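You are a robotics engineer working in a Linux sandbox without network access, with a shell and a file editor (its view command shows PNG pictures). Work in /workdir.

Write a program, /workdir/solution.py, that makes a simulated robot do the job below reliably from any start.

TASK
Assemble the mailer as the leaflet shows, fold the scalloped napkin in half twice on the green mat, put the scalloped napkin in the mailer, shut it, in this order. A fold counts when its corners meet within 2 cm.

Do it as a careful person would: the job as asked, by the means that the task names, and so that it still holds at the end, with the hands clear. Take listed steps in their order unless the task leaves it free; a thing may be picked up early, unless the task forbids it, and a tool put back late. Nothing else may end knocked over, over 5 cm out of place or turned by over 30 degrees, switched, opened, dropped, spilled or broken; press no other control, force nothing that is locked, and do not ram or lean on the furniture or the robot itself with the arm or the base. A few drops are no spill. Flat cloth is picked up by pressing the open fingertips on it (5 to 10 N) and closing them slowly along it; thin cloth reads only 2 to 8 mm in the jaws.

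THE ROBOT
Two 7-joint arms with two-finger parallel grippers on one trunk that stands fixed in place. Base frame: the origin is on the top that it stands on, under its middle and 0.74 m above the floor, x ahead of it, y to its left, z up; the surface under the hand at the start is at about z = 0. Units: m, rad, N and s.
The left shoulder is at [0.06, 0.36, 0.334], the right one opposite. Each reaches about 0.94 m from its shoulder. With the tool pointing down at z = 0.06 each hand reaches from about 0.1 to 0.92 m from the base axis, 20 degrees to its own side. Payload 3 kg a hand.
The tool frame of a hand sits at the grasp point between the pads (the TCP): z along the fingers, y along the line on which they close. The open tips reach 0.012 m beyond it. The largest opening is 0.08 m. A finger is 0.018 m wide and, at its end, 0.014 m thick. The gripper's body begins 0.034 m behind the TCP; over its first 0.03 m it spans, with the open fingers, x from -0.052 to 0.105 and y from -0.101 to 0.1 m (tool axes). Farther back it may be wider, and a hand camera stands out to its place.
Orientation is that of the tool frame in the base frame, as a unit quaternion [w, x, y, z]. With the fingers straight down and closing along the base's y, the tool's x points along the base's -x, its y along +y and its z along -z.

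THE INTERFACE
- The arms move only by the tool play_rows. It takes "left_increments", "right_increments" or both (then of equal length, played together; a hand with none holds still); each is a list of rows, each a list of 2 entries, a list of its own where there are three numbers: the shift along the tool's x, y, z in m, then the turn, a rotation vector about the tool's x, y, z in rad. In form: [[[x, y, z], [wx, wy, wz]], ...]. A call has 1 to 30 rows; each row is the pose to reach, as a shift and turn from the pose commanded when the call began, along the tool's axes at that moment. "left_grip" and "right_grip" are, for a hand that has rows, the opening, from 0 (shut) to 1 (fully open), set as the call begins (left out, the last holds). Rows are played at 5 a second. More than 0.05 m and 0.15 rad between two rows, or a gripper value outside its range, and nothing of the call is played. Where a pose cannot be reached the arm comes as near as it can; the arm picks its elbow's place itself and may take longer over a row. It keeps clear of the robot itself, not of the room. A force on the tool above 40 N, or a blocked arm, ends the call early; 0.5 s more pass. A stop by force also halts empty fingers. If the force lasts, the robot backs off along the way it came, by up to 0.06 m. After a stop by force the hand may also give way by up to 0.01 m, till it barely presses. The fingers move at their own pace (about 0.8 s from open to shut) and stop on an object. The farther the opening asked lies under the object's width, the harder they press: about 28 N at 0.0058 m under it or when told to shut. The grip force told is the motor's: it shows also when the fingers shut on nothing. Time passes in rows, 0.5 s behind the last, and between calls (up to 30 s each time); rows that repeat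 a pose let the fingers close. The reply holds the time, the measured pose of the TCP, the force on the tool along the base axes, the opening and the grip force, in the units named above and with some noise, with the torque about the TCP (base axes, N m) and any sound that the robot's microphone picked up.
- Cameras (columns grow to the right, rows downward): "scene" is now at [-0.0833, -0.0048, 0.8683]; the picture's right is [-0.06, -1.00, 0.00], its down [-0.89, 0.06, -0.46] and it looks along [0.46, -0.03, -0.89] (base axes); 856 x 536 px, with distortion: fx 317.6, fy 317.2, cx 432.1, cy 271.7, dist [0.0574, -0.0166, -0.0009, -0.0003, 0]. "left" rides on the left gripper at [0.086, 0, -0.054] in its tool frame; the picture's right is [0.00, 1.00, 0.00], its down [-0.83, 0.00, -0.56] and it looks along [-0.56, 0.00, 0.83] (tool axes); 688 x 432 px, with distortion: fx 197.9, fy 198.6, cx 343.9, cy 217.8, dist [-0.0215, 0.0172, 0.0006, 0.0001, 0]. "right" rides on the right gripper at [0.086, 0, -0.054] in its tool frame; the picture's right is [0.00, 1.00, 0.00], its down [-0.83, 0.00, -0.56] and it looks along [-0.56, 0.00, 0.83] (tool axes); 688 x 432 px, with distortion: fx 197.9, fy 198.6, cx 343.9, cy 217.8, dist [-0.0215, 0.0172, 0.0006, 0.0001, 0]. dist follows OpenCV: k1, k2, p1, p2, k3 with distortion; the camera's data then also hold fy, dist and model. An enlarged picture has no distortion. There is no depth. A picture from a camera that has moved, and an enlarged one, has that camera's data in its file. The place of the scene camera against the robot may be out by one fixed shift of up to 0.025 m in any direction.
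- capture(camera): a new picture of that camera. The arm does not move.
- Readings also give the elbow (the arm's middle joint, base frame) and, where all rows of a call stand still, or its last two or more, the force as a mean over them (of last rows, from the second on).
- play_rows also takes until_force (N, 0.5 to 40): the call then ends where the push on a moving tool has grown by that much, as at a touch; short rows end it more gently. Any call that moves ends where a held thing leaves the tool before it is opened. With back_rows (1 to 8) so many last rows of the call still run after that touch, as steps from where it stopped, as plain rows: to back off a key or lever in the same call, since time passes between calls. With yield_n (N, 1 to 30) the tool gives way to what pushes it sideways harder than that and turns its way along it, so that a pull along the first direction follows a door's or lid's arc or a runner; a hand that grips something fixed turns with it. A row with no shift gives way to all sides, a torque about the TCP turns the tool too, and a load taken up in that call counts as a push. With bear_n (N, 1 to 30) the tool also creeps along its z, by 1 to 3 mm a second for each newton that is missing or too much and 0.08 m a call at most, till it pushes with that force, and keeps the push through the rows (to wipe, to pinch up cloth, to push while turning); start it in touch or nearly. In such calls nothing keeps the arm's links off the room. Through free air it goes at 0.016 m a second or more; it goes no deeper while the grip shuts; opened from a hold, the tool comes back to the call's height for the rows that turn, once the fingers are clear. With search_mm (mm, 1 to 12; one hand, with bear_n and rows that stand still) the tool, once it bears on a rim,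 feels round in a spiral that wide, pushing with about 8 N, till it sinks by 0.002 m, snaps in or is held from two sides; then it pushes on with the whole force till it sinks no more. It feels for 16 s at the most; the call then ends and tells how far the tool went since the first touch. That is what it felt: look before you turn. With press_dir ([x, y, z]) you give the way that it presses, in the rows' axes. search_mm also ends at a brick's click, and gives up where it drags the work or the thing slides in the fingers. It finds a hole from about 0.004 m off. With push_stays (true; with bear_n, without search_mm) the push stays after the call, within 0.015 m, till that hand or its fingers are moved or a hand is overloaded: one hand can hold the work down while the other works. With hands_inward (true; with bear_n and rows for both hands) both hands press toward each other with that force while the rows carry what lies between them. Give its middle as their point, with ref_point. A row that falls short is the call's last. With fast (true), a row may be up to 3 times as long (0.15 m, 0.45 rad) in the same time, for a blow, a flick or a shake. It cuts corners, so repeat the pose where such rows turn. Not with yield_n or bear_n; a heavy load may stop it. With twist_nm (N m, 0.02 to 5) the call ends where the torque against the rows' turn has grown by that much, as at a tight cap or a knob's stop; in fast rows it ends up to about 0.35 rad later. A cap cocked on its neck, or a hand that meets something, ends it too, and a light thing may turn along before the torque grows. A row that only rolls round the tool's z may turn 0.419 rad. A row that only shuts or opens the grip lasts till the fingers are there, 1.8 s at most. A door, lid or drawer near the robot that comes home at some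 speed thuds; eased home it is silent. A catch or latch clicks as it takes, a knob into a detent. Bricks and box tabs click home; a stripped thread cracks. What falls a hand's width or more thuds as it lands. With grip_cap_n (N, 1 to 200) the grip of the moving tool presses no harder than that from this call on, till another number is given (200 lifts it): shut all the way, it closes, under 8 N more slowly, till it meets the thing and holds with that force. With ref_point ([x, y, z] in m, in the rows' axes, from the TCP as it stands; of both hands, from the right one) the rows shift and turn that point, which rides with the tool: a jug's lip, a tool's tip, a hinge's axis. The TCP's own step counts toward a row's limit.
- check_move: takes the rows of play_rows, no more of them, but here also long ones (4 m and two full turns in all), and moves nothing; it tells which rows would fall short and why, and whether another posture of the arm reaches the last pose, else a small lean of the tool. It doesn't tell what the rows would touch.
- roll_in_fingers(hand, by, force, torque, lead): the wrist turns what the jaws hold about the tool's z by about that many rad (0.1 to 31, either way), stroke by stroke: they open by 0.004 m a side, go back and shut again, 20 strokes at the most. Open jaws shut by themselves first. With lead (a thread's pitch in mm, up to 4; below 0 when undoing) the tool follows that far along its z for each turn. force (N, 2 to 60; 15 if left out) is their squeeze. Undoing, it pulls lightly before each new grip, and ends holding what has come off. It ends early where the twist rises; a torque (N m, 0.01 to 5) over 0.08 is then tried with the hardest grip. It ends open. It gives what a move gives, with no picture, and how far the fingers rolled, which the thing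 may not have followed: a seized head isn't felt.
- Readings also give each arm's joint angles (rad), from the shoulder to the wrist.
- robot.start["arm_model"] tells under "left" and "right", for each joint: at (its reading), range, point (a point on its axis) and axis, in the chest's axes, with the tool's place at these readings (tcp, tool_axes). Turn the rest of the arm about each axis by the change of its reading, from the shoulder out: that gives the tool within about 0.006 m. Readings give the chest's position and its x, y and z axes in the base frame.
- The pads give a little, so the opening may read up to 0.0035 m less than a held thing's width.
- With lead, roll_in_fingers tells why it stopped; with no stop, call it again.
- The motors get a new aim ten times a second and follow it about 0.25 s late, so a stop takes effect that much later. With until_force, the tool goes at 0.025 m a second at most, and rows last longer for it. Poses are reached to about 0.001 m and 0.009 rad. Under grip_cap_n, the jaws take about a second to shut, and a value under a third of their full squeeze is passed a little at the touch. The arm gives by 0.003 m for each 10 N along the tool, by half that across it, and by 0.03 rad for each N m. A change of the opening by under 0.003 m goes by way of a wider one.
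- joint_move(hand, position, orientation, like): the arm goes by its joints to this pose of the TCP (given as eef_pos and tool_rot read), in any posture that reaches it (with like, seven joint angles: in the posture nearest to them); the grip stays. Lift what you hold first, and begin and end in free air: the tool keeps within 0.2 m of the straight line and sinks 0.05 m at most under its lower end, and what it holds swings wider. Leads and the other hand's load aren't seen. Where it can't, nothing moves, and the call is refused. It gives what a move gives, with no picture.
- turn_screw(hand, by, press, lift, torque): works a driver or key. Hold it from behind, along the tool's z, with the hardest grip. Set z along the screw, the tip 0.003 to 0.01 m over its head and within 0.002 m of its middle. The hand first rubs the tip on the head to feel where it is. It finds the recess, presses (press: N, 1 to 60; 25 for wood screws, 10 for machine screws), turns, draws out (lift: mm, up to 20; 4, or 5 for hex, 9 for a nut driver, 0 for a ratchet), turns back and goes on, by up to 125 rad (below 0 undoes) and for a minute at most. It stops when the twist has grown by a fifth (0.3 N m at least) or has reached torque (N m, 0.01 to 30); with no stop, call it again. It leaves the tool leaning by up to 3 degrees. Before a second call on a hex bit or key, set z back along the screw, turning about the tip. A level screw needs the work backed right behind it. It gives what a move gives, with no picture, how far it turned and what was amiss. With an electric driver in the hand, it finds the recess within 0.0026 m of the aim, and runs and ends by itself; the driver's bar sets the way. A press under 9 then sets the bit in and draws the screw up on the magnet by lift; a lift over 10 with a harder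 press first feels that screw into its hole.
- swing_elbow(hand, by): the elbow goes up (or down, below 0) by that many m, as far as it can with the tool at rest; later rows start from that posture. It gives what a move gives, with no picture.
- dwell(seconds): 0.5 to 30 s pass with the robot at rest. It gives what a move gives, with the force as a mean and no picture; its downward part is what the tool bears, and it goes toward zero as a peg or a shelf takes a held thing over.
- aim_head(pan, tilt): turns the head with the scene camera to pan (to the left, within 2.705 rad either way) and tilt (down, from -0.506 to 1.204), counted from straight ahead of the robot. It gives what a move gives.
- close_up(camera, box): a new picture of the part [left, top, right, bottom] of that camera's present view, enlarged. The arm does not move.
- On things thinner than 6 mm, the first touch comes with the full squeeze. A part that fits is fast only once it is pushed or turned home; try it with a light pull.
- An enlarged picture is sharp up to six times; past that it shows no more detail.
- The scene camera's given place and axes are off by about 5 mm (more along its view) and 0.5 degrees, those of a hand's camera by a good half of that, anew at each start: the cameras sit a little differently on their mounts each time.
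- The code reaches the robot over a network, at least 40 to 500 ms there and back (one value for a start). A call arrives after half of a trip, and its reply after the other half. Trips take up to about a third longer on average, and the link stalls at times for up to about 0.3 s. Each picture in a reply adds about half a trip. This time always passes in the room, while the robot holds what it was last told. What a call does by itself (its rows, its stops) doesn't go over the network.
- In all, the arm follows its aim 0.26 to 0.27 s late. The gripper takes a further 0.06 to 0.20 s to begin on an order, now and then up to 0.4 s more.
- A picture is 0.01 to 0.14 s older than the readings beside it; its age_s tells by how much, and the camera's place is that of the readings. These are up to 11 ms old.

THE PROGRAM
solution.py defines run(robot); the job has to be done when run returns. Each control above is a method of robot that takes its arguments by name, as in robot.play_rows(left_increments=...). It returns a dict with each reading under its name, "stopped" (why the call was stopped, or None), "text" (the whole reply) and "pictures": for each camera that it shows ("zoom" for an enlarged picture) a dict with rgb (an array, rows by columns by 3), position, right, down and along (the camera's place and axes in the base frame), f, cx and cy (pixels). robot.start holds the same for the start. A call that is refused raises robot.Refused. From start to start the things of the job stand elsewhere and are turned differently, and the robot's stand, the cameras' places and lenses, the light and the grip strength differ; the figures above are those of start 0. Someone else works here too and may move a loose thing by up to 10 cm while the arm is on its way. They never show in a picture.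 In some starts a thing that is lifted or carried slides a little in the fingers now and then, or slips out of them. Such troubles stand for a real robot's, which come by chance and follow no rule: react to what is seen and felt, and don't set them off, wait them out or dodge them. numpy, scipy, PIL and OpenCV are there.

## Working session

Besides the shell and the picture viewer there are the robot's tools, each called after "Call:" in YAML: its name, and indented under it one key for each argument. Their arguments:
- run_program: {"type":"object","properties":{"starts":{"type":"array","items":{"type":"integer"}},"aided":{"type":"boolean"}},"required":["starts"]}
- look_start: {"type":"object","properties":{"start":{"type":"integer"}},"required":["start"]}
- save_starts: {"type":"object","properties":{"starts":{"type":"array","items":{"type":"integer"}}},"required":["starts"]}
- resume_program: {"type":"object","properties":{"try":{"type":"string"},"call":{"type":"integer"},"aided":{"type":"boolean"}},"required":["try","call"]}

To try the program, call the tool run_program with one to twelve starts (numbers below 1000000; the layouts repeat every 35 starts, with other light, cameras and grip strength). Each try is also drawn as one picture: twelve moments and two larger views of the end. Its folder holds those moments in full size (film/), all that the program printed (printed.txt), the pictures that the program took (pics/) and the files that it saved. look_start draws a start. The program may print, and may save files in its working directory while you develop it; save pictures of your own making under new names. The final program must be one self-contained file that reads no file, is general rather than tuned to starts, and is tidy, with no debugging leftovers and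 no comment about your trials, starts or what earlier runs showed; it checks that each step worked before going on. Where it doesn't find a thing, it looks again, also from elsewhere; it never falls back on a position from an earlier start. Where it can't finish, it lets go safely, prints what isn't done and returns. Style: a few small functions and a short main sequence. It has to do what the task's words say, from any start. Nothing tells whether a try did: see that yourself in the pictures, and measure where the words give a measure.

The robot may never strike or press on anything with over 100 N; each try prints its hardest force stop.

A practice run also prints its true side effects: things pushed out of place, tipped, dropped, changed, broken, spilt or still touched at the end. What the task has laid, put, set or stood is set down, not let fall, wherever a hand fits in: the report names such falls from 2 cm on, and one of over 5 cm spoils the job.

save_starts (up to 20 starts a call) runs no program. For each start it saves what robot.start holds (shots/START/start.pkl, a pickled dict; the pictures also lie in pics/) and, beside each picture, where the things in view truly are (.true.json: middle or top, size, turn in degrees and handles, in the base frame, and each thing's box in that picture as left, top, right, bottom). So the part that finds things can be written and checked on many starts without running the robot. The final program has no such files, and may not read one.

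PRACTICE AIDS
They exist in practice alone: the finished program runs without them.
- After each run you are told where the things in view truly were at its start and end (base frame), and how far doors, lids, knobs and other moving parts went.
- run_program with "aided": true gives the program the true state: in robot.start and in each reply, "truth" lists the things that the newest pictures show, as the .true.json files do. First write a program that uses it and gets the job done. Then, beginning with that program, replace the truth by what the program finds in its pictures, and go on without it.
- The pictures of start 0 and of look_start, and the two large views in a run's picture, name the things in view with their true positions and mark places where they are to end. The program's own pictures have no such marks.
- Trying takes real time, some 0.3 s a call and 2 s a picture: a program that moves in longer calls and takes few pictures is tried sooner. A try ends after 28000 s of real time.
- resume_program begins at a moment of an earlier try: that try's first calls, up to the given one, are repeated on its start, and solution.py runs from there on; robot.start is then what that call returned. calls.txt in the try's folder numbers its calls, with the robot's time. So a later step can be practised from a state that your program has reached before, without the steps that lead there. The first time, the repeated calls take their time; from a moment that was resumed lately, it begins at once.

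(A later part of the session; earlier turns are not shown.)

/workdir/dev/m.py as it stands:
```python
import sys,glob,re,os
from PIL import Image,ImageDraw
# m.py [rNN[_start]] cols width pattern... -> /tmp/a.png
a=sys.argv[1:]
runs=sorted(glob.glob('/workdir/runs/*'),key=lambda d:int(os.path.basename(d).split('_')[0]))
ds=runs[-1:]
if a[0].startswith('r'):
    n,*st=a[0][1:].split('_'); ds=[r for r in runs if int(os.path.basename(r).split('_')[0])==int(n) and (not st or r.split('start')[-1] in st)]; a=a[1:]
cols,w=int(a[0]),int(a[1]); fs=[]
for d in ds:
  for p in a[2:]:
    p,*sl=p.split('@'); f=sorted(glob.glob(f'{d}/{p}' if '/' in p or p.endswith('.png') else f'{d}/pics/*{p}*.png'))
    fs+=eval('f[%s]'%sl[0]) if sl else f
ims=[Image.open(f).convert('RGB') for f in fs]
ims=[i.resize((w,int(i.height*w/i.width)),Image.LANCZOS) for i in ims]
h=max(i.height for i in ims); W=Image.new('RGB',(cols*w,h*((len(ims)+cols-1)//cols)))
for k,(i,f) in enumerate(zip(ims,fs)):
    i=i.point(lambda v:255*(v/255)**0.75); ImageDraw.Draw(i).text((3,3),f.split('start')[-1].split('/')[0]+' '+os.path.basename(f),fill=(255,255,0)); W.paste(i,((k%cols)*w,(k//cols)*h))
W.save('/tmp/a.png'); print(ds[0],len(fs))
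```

Call:
run_program:
  starts: [0,1,21,25,20]
  aided: true

```text
start 0: the program ran to its end; ended at 168 s after 97 calls; force stops 7, the hardest at 40 N; side effects: none; picture: runs/057_start0/film.png
truly, at the start (base frame, m): mailer middle [0.413, -0.335, 0.002], turned 133.0 degrees; scalloped napkin middle [0.366, 0.079, 0.003], its own corners [[0.237, 0.201, 0.004], [0.243, -0.044, 0.004], [0.49, -0.039, 0.004], [0.484, 0.205, 0.004]], 100% lying open; green mat top [0.37, 0.08, 0.003], turned -90.0 degrees; mailer inside top [0.41, -0.338, 0.003], turned 133.0 degrees; mailer leaflet middle [0.647, 0.063, 0.133], turned -90.0 degrees; mailer left outer wall middle [0.497, -0.425, 0.002], turned to 0.0 degrees (shut 90.0, open 0.0); mailer front wall middle [0.494, -0.26, 0.002], turned to 0.0 degrees (shut 90.0, open 0.0); mailer back wall middle [0.332, -0.41, 0.002], turned to -0.0 degrees (shut 90.0, open 0.0); mailer left wall top middle [0.515, -0.445, 0.002], turned to 0.0 degrees (shut 90.0, open 0.0); mailer right outer wall middle [0.33, -0.245, 0.002], turned to 0.0 degrees (shut 90.0, open 0.0); mailer left inner wall middle [0.534, -0.464, 0.002], turned to 0.0 degrees (shut 90.0, open 0.0); mailer left front ear middle [0.584, -0.358, 0.002], turned to -0.0 degrees (shut 90.0, open 0.0); mailer left back ear middle [0.425, -0.507, 0.002], turned to 0.0 degrees (shut 90.0, open 0.0); mailer right wall top middle [0.311, -0.225, 0.002], turned to 0.0 degrees (shut 90.0, open 0.0); mailer right front ear middle [0.402, -0.163, 0.002], turned to -0.0 degrees (shut 90.0, open 0.0); mailer right back ear middle [0.242, -0.312, 0.002], turned to 0.0 degrees (shut 90.0, open 0.0)
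truly, at the end (base frame, m): mailer middle [0.413, -0.335, 0.002], turned 133.0 degrees; scalloped napkin middle [0.432, 0.062, 0.011], its own corners [[0.352, 0.033, 0.004], [0.475, -0.014, 0.004], [0.476, -0.024, 0.004], [0.485, 0.175, 0.004]], 38% lying open; green mat top [0.37, 0.08, 0.003], turned -90.0 degrees; mailer inside top [0.41, -0.338, 0.003], turned 133.0 degrees; mailer right front ear middle [0.402, -0.163, 0.002], turned to -0.0 degrees (shut 90.0, open 0.0); mailer front wall middle [0.494, -0.26, 0.002], turned to 0.0 degrees (shut 90.0, open 0.0); round seal middle [0.437, 0.375, 0.05], turned -90.0 degrees; mailer right outer wall middle [0.33, -0.245, 0.002], turned to 0.0 degrees (shut 90.0, open 0.0); mailer right wall top middle [0.311, -0.225, 0.002], turned to 0.0 degrees (shut 90.0, open 0.0); mailer right inner wall middle [0.293, -0.206, 0.002], turned to 0.0 degrees (shut 90.0, open 0.0); seal block middle [0.465, 0.375, 0.025], turned -90.0 degrees; teal hemmed napkin middle [0.294, 0.386, 0.002], its own corners [[0.229, 0.443, 0.001], [0.228, 0.438, 0.002], [0.233, 0.439, 0.003], [0.234, 0.441, 0.003]], 27% lying open; mailer right back ear middle [0.242, -0.312, 0.002], turned to 0.0 degrees (shut 90.0, open 0.0); mailer back wall middle [0.332, -0.41, 0.002], turned to -0.0 degrees (shut 90.0, open 0.0); mailer left front ear middle [0.584, -0.358, 0.002], turned to -0.0 degrees (shut 90.0, open 0.0); purple hemmed napkin middle [0.454, 0.531, 0.002], its own corners [[0.391, 0.591, 0.001], [0.39, 0.585, 0.002], [0.395, 0.586, 0.003], [0.396, 0.588, 0.003]], 27% lying open
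truly, parts that move: mailer left outer wall turns from 90 (shut) to 0 (open) degrees: 0 at the start, 0 to 0 on the way, 0 at the end; mailer front wall turns from 90 (shut) to 0 (open) degrees: 0 at the start, 0 to 0 on the way, 0 at the end; mailer back wall turns from 90 (shut) to 0 (open) degrees: -0 at the start, -0 to -0 on the way, -0 at the end; mailer left wall top turns from 90 (shut) to 0 (open) degrees: 0 at the start, 0 to 0 on the way, 0 at the end; mailer right outer wall turns from 90 (shut) to 0 (open) degrees: 0 at the start, 0 to 0 on the way, 0 at the end; mailer left inner wall turns from 90 (shut) to 0 (open) degrees: 0 at the start, 0 to 0 on the way, 0 at the end; mailer left front ear turns from 90 (shut) to 0 (open) degrees: -0 at the start, -0 to -0 on the way, -0 at the end; mailer left back ear turns from 90 (shut) to 0 (open) degrees: 0 at the start, 0 to 0 on the way, 0 at the end
variant (25, 0.085, 0.025, None, 0.03, 0.005, 0, 0.007, 0.05, 0.005)
#2 6s jm l dq 0.03 
     route spare left -0.002 [0.362  0.1633 0.0388]
#5 12s jm r dq 0.12 
l-0.5/-0.1 w24.4 | STOP  row 4 ( l3.0/-0.1 w24.4 | 
l-0.5/0.3 w24.4 | l-1.6/-1.8 w24.4 | STOP  row 3 ( l3.0/0.2 w24.4 | 
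STOP  row 4 ( l3.0/-0.1 w24.4 | 
r-0.5/0.9 w25.0 | r-1.4/1.5 w25.0 | r-2.2/2.0 w25.0 | r-2.8/1.8 w25.0 | r-3.4/20.5 w25.0 | STOP  row 5 ( r3.0/-0.4 w1.7 | 
#32 63s jm l dq 0.00 
#34 68s jm r dq 0.01 
fold1 [[-20, -80, 4], [102, -126, 4], [105, -134, 4], [117, 63, 4]] 0.38 0.045
#37 72s jm r dq 0.01 
r-0.5/3.2 w29.8 | r-1.6/4.5 w29.4 | r-2.4/6.4 w30.0 | r2.0/0.2 w0.0 | 
r-0.5/1.1 w29.9 | r-2.3/5.1 w30.4 | r-2.8/6.6 w30.3 | r2.0/0.7 w0.1 | 
r-0.5/2.6 w30.0 | r-1.8/4.3 w30.1 | r-2.6/7.0 w30.1 | r2.0/0.2 w0.1 | 
#62 115s jm r dq 0.01 
fold2 [[-18, -47, 4], [105, -94, 4], [106, -104, 4], [115, 95, 4]] 0.38 0.043
#66 120s jm r dq 0.00 
r-0.5/0.4 w50.3 | r-2.6/1.0 w49.9 | r-4.7/5.3 w50.5 | r-5.5/7.2 w49.9 | STOP  row 1 ( r3.0/0.9 w10.2 | 
r-0.5/0.6 w50.1 | r-2.6/2.8 w50.0 | r-4.2/7.0 w50.0 | r-4.5/7.8 w50.0 | STOP  row 1 ( r3.0/0.2 w41.2 | 
r-0.5/0.6 w50.4 | r-2.6/3.2 w50.7 | r-4.0/6.1 w51.2 | r-4.6/9.0 w51.0 | STOP  row 1 ( r3.0/-0.6 w50.8 | 
up [[-18, -47, 4], [105, -94, 4], [106, -104, 4], [115, 95, 4]] 0.38 0.043
#95 166s jm r dq 0.01 
laid [[-18, -47, 4], [105, -94, 4], [106, -104, 4], [115, 95, 4]] 0.38 0.043

start 1: the program ran to its end; ended at 112 s after 70 calls; force stops 4, the hardest at 40 N; side effects: none; picture: runs/057_start1/film.png
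truly, at the start (base frame, m): mailer middle [0.314, -0.428, 0.002], turned 114.0 degrees; scalloped napkin middle [0.366, 0.029, 0.003], its own corners [[0.238, 0.151, 0.004], [0.244, -0.094, 0.004], [0.49, -0.089, 0.004], [0.484, 0.155, 0.004]], 100% lying open; green mat top [0.37, 0.03, 0.003], turned -90.0 degrees; mailer inside top [0.31, -0.429, 0.003], turned 114.0 degrees; mailer leaflet middle [0.628, 0.073, 0.133], turned -91.0 degrees; mailer front wall middle [0.415, -0.384, 0.002], turned to 0.0 degrees (shut 90.0, open 0.0); mailer right outer wall middle [0.265, -0.316, 0.002], turned to 0.0 degrees (shut 90.0, open 0.0); mailer right front ear middle [0.361, -0.261, 0.002], turned to -0.0 degrees (shut 90.0, open 0.0); mailer left outer wall middle [0.363, -0.54, 0.002], turned to 0.0 degrees (shut 90.0, open 0.0); mailer right wall top middle [0.254, -0.29, 0.002], turned to 0.0 degrees (shut 90.0, open 0.0); mailer left front ear middle [0.468, -0.507, 0.002], turned to -0.0 degrees (shut 90.0, open 0.0); mailer back wall middle [0.213, -0.472, 0.002], turned to -0.0 degrees (shut 90.0, open 0.0); mailer left wall top middle [0.374, -0.565, 0.002], turned to 0.0 degrees (shut 90.0, open 0.0); mailer right inner wall middle [0.243, -0.266, 0.002], turned to 0.0 degrees (shut 90.0, open 0.0); mailer left inner wall middle [0.385, -0.59, 0.002], turned to 0.0 degrees (shut 90.0, open 0.0); mailer right back ear middle [0.16, -0.349, 0.002], turned to 0.0 degrees (shut 90.0, open 0.0)
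truly, at the end (base frame, m): mailer middle [0.314, -0.428, 0.002], turned 114.0 degrees; scalloped napkin middle [0.411, -0.001, 0.008], its own corners [[0.508, 0.046, 0.004], [0.464, -0.072, 0.004], [0.467, -0.07, 0.004], [0.459, -0.074, 0.006]], 33% lying open; green mat top [0.37, 0.03, 0.003], turned -90.0 degrees; mailer inside top [0.31, -0.429, 0.003], turned 114.0 degrees; mailer right front ear middle [0.361, -0.261, 0.002], turned to -0.0 degrees (shut 90.0, open 0.0); round seal middle [0.437, 0.325, 0.05], turned -90.0 degrees; mailer front wall middle [0.415, -0.384, 0.002], turned to 0.0 degrees (shut 90.0, open 0.0); seal block middle [0.465, 0.325, 0.025], turned -90.0 degrees; mailer right outer wall middle [0.265, -0.316, 0.002], turned to 0.0 degrees (shut 90.0, open 0.0); mailer right wall top middle [0.254, -0.29, 0.002], turned to 0.0 degrees (shut 90.0, open 0.0); teal hemmed napkin middle [0.294, 0.336, 0.002], its own corners [[0.229, 0.393, 0.001], [0.228, 0.388, 0.002], [0.233, 0.389, 0.003], [0.234, 0.391, 0.003]], 27% lying open; mailer right inner wall middle [0.243, -0.266, 0.002], turned to 0.0 degrees (shut 90.0, open 0.0); purple hemmed napkin middle [0.454, 0.481, 0.002], its own corners [[0.391, 0.541, 0.001], [0.39, 0.535, 0.002], [0.395, 0.536, 0.003], [0.396, 0.538, 0.003]], 27% lying open; green hemmed napkin middle [0.289, 0.496, 0.002], its own corners [[0.231, 0.56, 0.001], [0.229, 0.554, 0.002], [0.234, 0.555, 0.003], [0.235, 0.557, 0.003]], 27% lying open; mailer left front ear middle [0.468, -0.507, 0.002], turned to -0.0 degrees (shut 90.0, open 0.0); mailer right back ear middle [0.16, -0.349, 0.002], turned to 0.0 degrees (shut 90.0, open 0.0)
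truly, parts that move: mailer front wall turns from 90 (shut) to 0 (open) degrees: 0 at the start, 0 to 0 on the way, 0 at the end; mailer right outer wall turns from 90 (shut) to 0 (open) degrees: 0 at the start, 0 to 0 on the way, 0 at the end; mailer right front ear turns from 90 (shut) to 0 (open) degrees: -0 at the start, -0 to -0 on the way, -0 at the end; mailer left outer wall turns from 90 (shut) to 0 (open) degrees: 0 at the start, 0 to 0 on the way, 0 at the end; mailer right wall top turns from 90 (shut) to 0 (open) degrees: 0 at the start, 0 to 0 on the way, 0 at the end; mailer left front ear turns from 90 (shut) to 0 (open) degrees: -0 at the start, -0 to -0 on the way, -0 at the end; mailer back wall turns from 90 (shut) to 0 (open) degrees: -0 at the start, -0 to -0 on the way, -0 at the end; mailer left wall top turns from 90 (shut) to 0 (open) degrees: 0 at the start, 0 to 0 on the way, 0 at the end
variant (0, 0.105, 0.04, 0.0015, 0.03, 0.003, 25, 0.007, 0.06, 0.005)
#2 5s jm l dq 0.04 
#5 10s jm r dq 0.03 
l1.5/0.2 w40.0 | STOP  row 5 ( l3.0/-0.5 w2.1 | 
r1.5/0.8 w39.9 | r3.0/-0.4 w1.9 | 
#17 34s jm l dq 0.01 
#20 37s jm r dq 0.01 
fold1 [[81, 130, 4], [93, -114, 4], [97, -113, 5], [79, 131, 4]] 0.5 0.02
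#23 41s jm r dq 0.00 
r-0.5/1.3 w29.7 | r-2.2/4.5 w29.8 | r-3.0/6.9 w30.2 | r2.0/-0.5 w1.4 | 
#36 65s jm r dq 0.01 
fold2 [[138, 16, 4], [94, -102, 4], [97, -100, 4], [89, -104, 6]] 0.33 0.03
#40 70s jm r dq 0.01 
r-0.5/0.1 w60.6 | r-2.6/5.1 w60.6 | r-3.5/5.9 w60.8 | r-4.1/9.2 w60.8 | STOP  row 1 ( r3.0/-0.1 w45.1 | 
r-0.5/0.7 w60.2 | r-2.6/2.6 w60.2 | r-4.2/7.5 w60.2 | STOP  row 1 ( r3.0/1.4 w53.0 | 
r-0.5/0.1 w60.2 | r-2.6/3.0 w60.4 | r-4.1/6.1 w60.6 | r-4.7/9.6 w60.6 | STOP  row 1 ( r3.0/-1.2 w58.0 | 
up [[138, 16, 4], [94, -102, 4], [97, -100, 4], [89, -104, 6]] 0.33 0.03
#68 111s jm r dq 0.00 
laid [[138, 16, 4], [94, -102, 4], [97, -100, 4], [89, -104, 6]] 0.33 0.03

start 21: the program ran to its end; ended at 110 s after 57 calls; force stops 0; side effects: none; picture: runs/057_start21/film.png
truly, at the start (base frame, m): mailer middle [0.24, -0.337, 0.002], turned 161.0 degrees; scalloped napkin middle [0.366, 0.079, 0.003], its own corners [[0.237, 0.201, 0.004], [0.243, -0.044, 0.004], [0.49, -0.039, 0.004], [0.484, 0.205, 0.004]], 100% lying open; green mat top [0.37, 0.08, 0.003], turned -90.0 degrees; mailer inside top [0.238, -0.341, 0.003], turned 161.0 degrees; mailer left back ear middle [0.331, -0.484, 0.002], turned to 0.0 degrees (shut 90.0, open 0.0); mailer left inner wall middle [0.407, -0.394, 0.002], turned to 0.0 degrees (shut 90.0, open 0.0); mailer left wall top middle [0.381, -0.386, 0.002], turned to 0.0 degrees (shut 90.0, open 0.0); mailer left outer wall middle [0.355, -0.377, 0.002], turned to 0.0 degrees (shut 90.0, open 0.0); mailer leaflet middle [0.632, 0.108, 0.133], turned -90.0 degrees; mailer left lid wing middle [0.266, -0.584, 0.002], turned to 0.0 degrees (shut 90.0, open 0.0); mailer back wall middle [0.204,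 -0.442, 0.002], turned to -0.0 degrees (shut 90.0, open 0.0); mailer left front ear middle [0.402, -0.277, 0.002], turned to -0.0 degrees (shut 90.0, open 0.0); mailer lid middle [0.168, -0.545, 0.002], turned to 0.0 degrees (shut 90.0, open 0.0); mailer front wall middle [0.275, -0.233, 0.002], turned to 0.0 degrees (shut 90.0, open 0.0); mailer right outer wall middle [0.124, -0.297, 0.002], turned to 0.0 degrees (shut 90.0, open 0.0); mailer right wall top middle [0.098, -0.289, 0.002], turned to 0.0 degrees (shut 90.0, open 0.0)
truly, at the end (base frame, m): mailer middle [0.24, -0.337, 0.002], turned 161.0 degrees; scalloped napkin middle [0.408, 0.05, 0.01], its own corners [[0.506, 0.085, 0.009], [0.464, -0.005, 0.004], [0.474, 0.002, 0.004], [0.443, -0.029, 0.022]], 29% lying open; green mat top [0.37, 0.08, 0.003], turned -90.0 degrees; mailer inside top [0.238, -0.341, 0.003], turned 161.0 degrees; mailer left front ear middle [0.402, -0.277, 0.002], turned to -0.0 degrees (shut 90.0, open 0.0); round seal middle [0.437, 0.375, 0.05], turned -90.0 degrees; mailer front wall middle [0.275, -0.233, 0.002], turned to 0.0 degrees (shut 90.0, open 0.0); seal block middle [0.465, 0.375, 0.025], turned -90.0 degrees; mailer left outer wall middle [0.355, -0.377, 0.002], turned to 0.0 degrees (shut 90.0, open 0.0); teal hemmed napkin middle [0.294, 0.386, 0.002], its own corners [[0.229, 0.443, 0.001], [0.228, 0.438, 0.002], [0.233, 0.439, 0.003], [0.234, 0.441, 0.003]], 27% lying open; mailer left wall top middle [0.381, -0.386, 0.002], turned to 0.0 degrees (shut 90.0, open 0.0); mailer left inner wall middle [0.407, -0.394, 0.002], turned to 0.0 degrees (shut 90.0, open 0.0); purple hemmed napkin middle [0.454, 0.531, 0.002], its own corners [[0.391, 0.591, 0.001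], [0.39, 0.585, 0.002], [0.395, 0.586, 0.003], [0.396, 0.588, 0.003]], 27% lying open; green hemmed napkin middle [0.289, 0.546, 0.002], its own corners [[0.231, 0.61, 0.001], [0.229, 0.604, 0.002], [0.234, 0.605, 0.003], [0.235, 0.607, 0.003]], 27% lying open; mailer right front ear middle [0.148, -0.19, 0.002], turned to -0.0 degrees (shut 90.0, open 0.0); mailer left back ear middle [0.331, -0.484, 0.002], turned to 0.0 degrees (shut 90.0, open 0.0)
truly, parts that move: mailer left back ear turns from 90 (shut) to 0 (open) degrees: 0 at the start, 0 to 0 on the way, 0 at the end; mailer left inner wall turns from 90 (shut) to 0 (open) degrees: 0 at the start, 0 to 0 on the way, 0 at the end; mailer left wall top turns from 90 (shut) to 0 (open) degrees: 0 at the start, 0 to 0 on the way, 0 at the end; mailer left outer wall turns from 90 (shut) to 0 (open) degrees: 0 at the start, 0 to 0 on the way, 0 at the end; mailer left lid wing turns from 90 (shut) to 0 (open) degrees: 0 at the start, 0 to 0 on the way, 0 at the end; mailer back wall turns from 90 (shut) to 0 (open) degrees: -0 at the start, -0 to -0 on the way, -0 at the end; mailer left front ear turns from 90 (shut) to 0 (open) degrees: -0 at the start, -0 to -0 on the way, -0 at the end; mailer lid turns from 90 (shut) to 0 (open) degrees: 0 at the start, 0 to 0 on the way, 0 at the end
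variant (15, 0.085, 0.03, 0.0005, 0.04, 0.005, 25, 0.006, 0.04, 0.005)
#2 6s jm l dq 0.04 
#5 11s jm r dq 0.02 
l0.5/-0.3 w29.9 | l3.0/1.0 w2.0 | 
r0.5/0.2 w30.1 | r3.0/0.8 w1.9 | 
#16 37s jm l dq 0.00 
#18 41s jm r dq 0.03 
fold1 [[76, 134, 4], [94, -109, 4], [95, -107, 5], [65, 136, 4]] 0.5 0.025
#22 46s jm r dq 0.02 
r-0.5/2.3 w39.8 | r-1.9/3.8 w40.0 | r-2.9/6.1 w40.0 | r2.0/2.5 w1.8 | 
#35 71s jm r dq 0.01 
fold2 [[139, 12, 5], [95, -114, 4], [103, -103, 4], [80, -129, 24]] 0.34 0.028
#39 76s jm r dq 0.01 
r-0.5/5.5 w39.8 | r-1.3/5.6 w39.8 | r-2.0/6.9 w40.0 | r-2.3/6.8 w40.0 | r-2.7/8.1 w39.8 | r2.0/1.2 w3.4 | 
up [[121, -120, 123], [85, -79, 44], [90, -86, 57], [71, -142, 41]] 0.12 0.17
#55 109s jm r dq 0.01 
laid [[136, 5, 9], [94, -85, 4], [104, -78, 4], [73, -109, 22]] 0.29 0.031

start 25: the program ran to its end; ended at 113 s after 54 calls; force stops 0; side effects: none; picture: runs/057_start25/film.png
truly, at the start (base frame, m): mailer middle [0.304, -0.308, 0.002], turned -160.0 degrees; scalloped napkin middle [0.366, 0.079, 0.003], its own corners [[0.237, 0.201, 0.004], [0.243, -0.044, 0.004], [0.49, -0.039, 0.004], [0.484, 0.205, 0.004]], 100% lying open; green mat top [0.37, 0.08, 0.003], turned -90.0 degrees; mailer inside top [0.305, -0.312, 0.003], turned -160.0 degrees; mailer leaflet middle [0.641, 0.123, 0.133], turned -89.0 degrees; mailer left back ear middle [0.467, -0.365, 0.002], turned to 0.0 degrees (shut 90.0, open 0.0); mailer back wall middle [0.342, -0.412, 0.002], turned to -0.0 degrees (shut 90.0, open 0.0); mailer left outer wall middle [0.419, -0.267, 0.002], turned to 0.0 degrees (shut 90.0, open 0.0); mailer left wall top middle [0.445, -0.257, 0.002], turned to 0.0 degrees (shut 90.0, open 0.0); mailer left inner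 wall middle [0.47, -0.248, 0.002], turned to 0.0 degrees (shut 90.0, open 0.0); mailer left lid wing middle [0.479, -0.484, 0.002], turned to 0.0 degrees (shut 90.0, open 0.0); mailer lid middle [0.379, -0.515, 0.002], turned to 0.0 degrees (shut 90.0, open 0.0); mailer left front ear middle [0.392, -0.16, 0.002], turned to -0.0 degrees (shut 90.0, open 0.0); mailer front wall middle [0.266, -0.205, 0.002], turned to 0.0 degrees (shut 90.0, open 0.0); mailer right back ear middle [0.215, -0.457, 0.002], turned to 0.0 degrees (shut 90.0, open 0.0); mailer right outer wall middle [0.189, -0.35, 0.002], turned to 0.0 degrees (shut 90.0, open 0.0)
truly, at the end (base frame, m): mailer middle [0.304, -0.308, 0.002], turned -160.0 degrees; scalloped napkin middle [0.413, 0.06, 0.009], its own corners [[0.516, 0.095, 0.005], [0.464, 0.006, 0.004], [0.467, 0.007, 0.005], [0.463, -0.021, 0.004]], 31% lying open; green mat top [0.37, 0.08, 0.003], turned -90.0 degrees; mailer inside top [0.305, -0.312, 0.003], turned -160.0 degrees; mailer left wall top middle [0.445, -0.257, 0.002], turned to 0.0 degrees (shut 90.0, open 0.0); mailer left outer wall middle [0.419, -0.267, 0.002], turned to 0.0 degrees (shut 90.0, open 0.0); mailer left inner wall middle [0.47, -0.248, 0.002], turned to 0.0 degrees (shut 90.0, open 0.0); mailer left front ear middle [0.392, -0.16, 0.002], turned to -0.0 degrees (shut 90.0, open 0.0); round seal middle [0.437, 0.375, 0.05], turned -90.0 degrees; mailer left back ear middle [0.467, -0.365, 0.002], turned to 0.0 degrees (shut 90.0, open 0.0); mailer front wall middle [0.266, -0.205, 0.002], turned to 0.0 degrees (shut 90.0, open 0.0); seal block middle [0.465, 0.375, 0.025], turned -90.0 degrees; teal hemmed napkin middle [0.294, 0.386, 0.002],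 its own corners [[0.229, 0.443, 0.001], [0.228, 0.438, 0.002], [0.233, 0.439, 0.003], [0.234, 0.441, 0.003]], 27% lying open; mailer back wall middle [0.342, -0.412, 0.002], turned to -0.0 degrees (shut 90.0, open 0.0); purple hemmed napkin middle [0.454, 0.531, 0.002], its own corners [[0.391, 0.591, 0.001], [0.39, 0.585, 0.002], [0.395, 0.586, 0.003], [0.396, 0.588, 0.003]], 27% lying open; green hemmed napkin middle [0.289, 0.546, 0.002], its own corners [[0.231, 0.61, 0.001], [0.229, 0.604, 0.002], [0.234, 0.605, 0.003], [0.235, 0.607, 0.003]], 27% lying open
truly, parts that move: mailer left back ear turns from 90 (shut) to 0 (open) degrees: 0 at the start, 0 to 0 on the way, 0 at the end; mailer back wall turns from 90 (shut) to 0 (open) degrees: -0 at the start, -0 to -0 on the way, -0 at the end; mailer left outer wall turns from 90 (shut) to 0 (open) degrees: 0 at the start, 0 to 0 on the way, 0 at the end; mailer left wall top turns from 90 (shut) to 0 (open) degrees: 0 at the start, 0 to 0 on the way, 0 at the end; mailer left inner wall turns from 90 (shut) to 0 (open) degrees: 0 at the start, 0 to 0 on the way, 0 at the end; mailer left lid wing turns from 90 (shut) to 0 (open) degrees: 0 at the start, 0 to 0 on the way, 0 at the end; mailer lid turns from 90 (shut) to 0 (open) degrees: 0 at the start, 0 to 0 on the way, 0 at the end; mailer left front ear turns from 90 (shut) to 0 (open) degrees: -0 at the start, -0 to -0 on the way, -0 at the end
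variant (15, 0.085, 0.04, 0.0015, 0.03, 0.0, 15, 0.008, 0.06, 0.0)
#2 6s jm l dq 0.03 
#5 12s jm r dq 0.02 
l1.5/1.7 w39.8 | l3.0/0.1 w1.7 | 
r1.5/-0.6 w39.8 | r3.0/-0.6 w1.5 | 
#16 39s jm l dq 0.01 
#18 43s jm r dq 0.02 
fold1 [[91, 125, 4], [91, -119, 4], [93, -119, 5], [88, 125, 5]] 0.48 0.021
#21 48s jm r dq 0.01 
r-0.5/2.6 w29.7 | r-1.8/4.7 w29.5 | r-2.5/6.5 w29.6 | r2.0/5.9 w1.3 | 
#34 76s jm r dq 0.01 
fold2 [[152, -32, 5], [93, -111, 4], [96, -110, 5], [88, -140, 4]] 0.34 0.029
#38 82s jm r dq 0.01 
r-0.5/2.8 w60.4 | r-2.1/6.8 w60.5 | r-2.4/7.5 w60.5 | r2.0/0.0 w2.6 | 
up [[123, -68, 119], [92, -92, 59], [92, -94, 62], [88, -101, 40]] 0.12 0.183
#52 111s jm r dq 0.01 
laid [[146, 15, 5], [94, -74, 4], [97, -73, 5], [93, -101, 4]] 0.31 0.034

start 20: the program ran to its end; ended at 94 s after 53 calls; force stops 0; side effects: none; picture: runs/057_start20/film.png
truly, at the start (base frame, m): mailer middle [0.293, -0.359, 0.002], turned -87.0 degrees; scalloped napkin middle [0.316, 0.029, 0.003], its own corners [[0.188, 0.151, 0.004], [0.194, -0.094, 0.004], [0.44, -0.089, 0.004], [0.434, 0.155, 0.004]], 100% lying open; green mat top [0.32, 0.03, 0.003], turned -90.0 degrees; mailer inside top [0.297, -0.358, 0.003], turned -87.0 degrees; mailer leaflet middle [0.595, 0.052, 0.133], turned -90.0 degrees; mailer right back ear middle [0.409, -0.487, 0.002], turned to 0.0 degrees (shut 90.0, open 0.0); mailer right lid wing middle [0.523, -0.451, 0.002], turned to 0.0 degrees (shut 90.0, open 0.0); mailer back wall middle [0.403, -0.353, 0.002], turned to -0.0 degrees (shut 90.0, open 0.0); mailer right outer wall middle [0.299, -0.481, 0.002], turned to 0.0 degrees (shut 90.0, open 0.0); mailer right wall top middle [0.301, -0.508, 0.002],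 turned to 0.0 degrees (shut 90.0, open 0.0); mailer lid middle [0.512, -0.347, 0.002], turned to 0.0 degrees (shut 90.0, open 0.0); mailer right inner wall middle [0.302, -0.535, 0.002], turned to 0.0 degrees (shut 90.0, open 0.0); mailer left lid wing middle [0.512, -0.242, 0.002], turned to 0.0 degrees (shut 90.0, open 0.0); mailer left back ear middle [0.395, -0.219, 0.002], turned to 0.0 degrees (shut 90.0, open 0.0); mailer tuck flap middle [0.617, -0.342, 0.002], turned to 0.0 degrees (shut 90.0, open 0.0); mailer left inner wall middle [0.284, -0.182, 0.002], turned to 0.0 degrees (shut 90.0, open 0.0)
truly, at the end (base frame, m): mailer middle [0.293, -0.359, 0.002], turned -87.0 degrees; scalloped napkin middle [0.357, -0.016, 0.008], its own corners [[0.428, -0.073, 0.02], [0.412, -0.058, 0.003], [0.413, -0.06, 0.004], [0.418, -0.085, 0.01]], 28% lying open; green mat top [0.32, 0.03, 0.003], turned -90.0 degrees; mailer inside top [0.297, -0.358, 0.003], turned -87.0 degrees; round seal middle [0.387, 0.325, 0.05], turned -90.0 degrees; mailer left back ear middle [0.395, -0.219, 0.002], turned to 0.0 degrees (shut 90.0, open 0.0); mailer back wall middle [0.403, -0.353, 0.002], turned to -0.0 degrees (shut 90.0, open 0.0); mailer left lid wing middle [0.512, -0.242, 0.002], turned to 0.0 degrees (shut 90.0, open 0.0); mailer lid middle [0.512, -0.347, 0.002], turned to 0.0 degrees (shut 90.0, open 0.0); seal block middle [0.415, 0.325, 0.025], turned -90.0 degrees; mailer left outer wall middle [0.287, -0.236, 0.002], turned to 0.0 degrees (shut 90.0, open 0.0); mailer left wall top middle [0.285, -0.209, 0.002], turned to 0.0 degrees (shut 90.0, open 0.0); mailer left inner wall middle [0.284, -0.182, 0.002], turned to 0.0 degrees (shut 90.0, open 0.0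); teal hemmed napkin middle [0.244, 0.336, 0.002], its own corners [[0.179, 0.393, 0.001], [0.178, 0.388, 0.002], [0.183, 0.389, 0.003], [0.184, 0.391, 0.003]], 27% lying open; purple hemmed napkin middle [0.404, 0.481, 0.002], its own corners [[0.341, 0.541, 0.001], [0.34, 0.535, 0.002], [0.345, 0.536, 0.003], [0.346, 0.538, 0.003]], 27% lying open; mailer right lid wing middle [0.523, -0.451, 0.002], turned to 0.0 degrees (shut 90.0, open 0.0)
truly, parts that move: mailer right back ear turns from 90 (shut) to 0 (open) degrees: 0 at the start, 0 to 0 on the way, 0 at the end; mailer right lid wing turns from 90 (shut) to 0 (open) degrees: 0 at the start, 0 to 0 on the way, 0 at the end; mailer back wall turns from 90 (shut) to 0 (open) degrees: -0 at the start, -0 to -0 on the way, -0 at the end; mailer right outer wall turns from 90 (shut) to 0 (open) degrees: 0 at the start, 0 to 0 on the way, 0 at the end; mailer right wall top turns from 90 (shut) to 0 (open) degrees: 0 at the start, 0 to 0 on the way, 0 at the end; mailer lid turns from 90 (shut) to 0 (open) degrees: 0 at the start, 0 to 0 on the way, 0 at the end; mailer right inner wall turns from 90 (shut) to 0 (open) degrees: 0 at the start, 0 to 0 on the way, 0 at the end; mailer left lid wing turns from 90 (shut) to 0 (open) degrees: 0 at the start, 0 to 0 on the way, 0 at the end
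variant (20, 0.085, 0.03, 0.0005, 0.035, 0.005, 0, 0.006, 0.07, 0.005)
#2 6s jm l dq 0.03 
#5 11s jm r dq 0.16 
l0.5/-0.2 w29.8 | l3.0/-0.3 w1.5 | 
r0.5/-0.6 w30.6 | r3.0/0.4 w1.6 | 
#15 35s jm l dq 0.01 
#17 39s jm r dq 0.01 
fold1 [[93, 124, 4], [94, -120, 4], [92, -121, 5], [89, 124, 5]] 0.49 0.02
#20 42s jm r dq 0.01 
r-0.5/2.7 w34.2 | r-1.8/4.8 w34.5 | r-2.5/4.7 w34.5 | r-3.1/7.1 w34.6 | r2.0/-0.2 w2.6 | 
#34 66s jm r dq 0.00 
fold2 [[92, -148, 17], [95, -121, 4], [95, -122, 5], [89, -154, 8]] 0.28 0.021
#38 71s jm r dq 0.02 
r-0.5/3.8 w69.9 | r-1.8/7.6 w70.2 | r2.0/-0.3 w2.6 | 
up [[109, -131, 57], [90, -96, 58], [88, -105, 58], [94, -123, 42]] 0.08 0.171
#51 93s jm r dq 0.00 
laid [[108, -103, 20], [92, -88, 3], [93, -90, 4], [98, -115, 10]] 0.28 0.024
```

```bash
cd /workdir; python3 - <<'E'
import json
for s in (22,4,12):
    for l in list(open(f'runs/053_start{s}/joints.jsonl'))[2:8:2]:
        d=json.loads(l); print(s,d['clock'],d['left_eef_pos'],d['left_tool_rot'],d['left_joint angles'],d['left_elbow'])
E
python3 dev/m.py r57_1_20_21_25 4 340 zoom
```

```text
22 7.3 [0.3621, 0.3626, 0.0362] [0.095, 0.693, 0.708, -0.091] [0.105, 0.19, -0.024, 2.836, 1.264, 0.281, -2.716] [0.194, 0.3486, 0.6282]
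22 11.4 [0.3615, 0.3632, 0.0363] [0.094, 0.694, 0.708, -0.092] [0.105, 0.188, -0.026, 2.838, 1.26, 0.281, -2.714] [0.194, 0.3486, 0.6282]
22 13.6 [0.3609, 0.3622, 0.0199] [0.094, 0.694, 0.708, -0.092] [0.089, 0.264, 0.002, 2.796, 1.382, 0.265, -2.831] [0.2214, 0.3459, 0.6167]
4 6.7 [0.313, 0.2144, 0.0385] [0.092, 0.694, 0.708, -0.093] [0.36, 0.199, 0.298, 2.82, 1.772, 0.152, -2.667] [0.184, 0.2867, 0.6302]
4 10.3 [0.3131, 0.2142, 0.0387] [0.092, 0.694, 0.708, -0.093] [0.36, 0.197, 0.298, 2.822, 1.766, 0.152, -2.66] [0.184, 0.2867, 0.6302]
4 12.6 [0.313, 0.2126, 0.0213] [0.092, 0.694, 0.708, -0.093] [0.382, 0.283, 0.262, 2.761, 1.92, 0.147, -2.838] [0.2052, 0.2789, 0.6165]
12 7.5 [0.3625, 0.2639, 0.0383] [0.094, 0.695, 0.707, -0.092] [-0.18, 0.243, 0.576, 2.81, 1.36, 0.113, -2.531] [0.2109, 0.3422, 0.627]
12 12.1 [0.3618, 0.2641, 0.038] [0.094, 0.694, 0.708, -0.092] [-0.18, 0.244, 0.576, 2.81, 1.361, 0.112, -2.531] [0.2109, 0.3422, 0.627]
12 14.7 [0.3632, 0.2646, 0.0196] [0.094, 0.695, 0.707, -0.092] [-0.243, 0.36, 0.627, 2.747, 1.494, 0.037, -2.702] [0.2404, 0.3566, 0.6058]
/workdir/runs/057_start25 16
```

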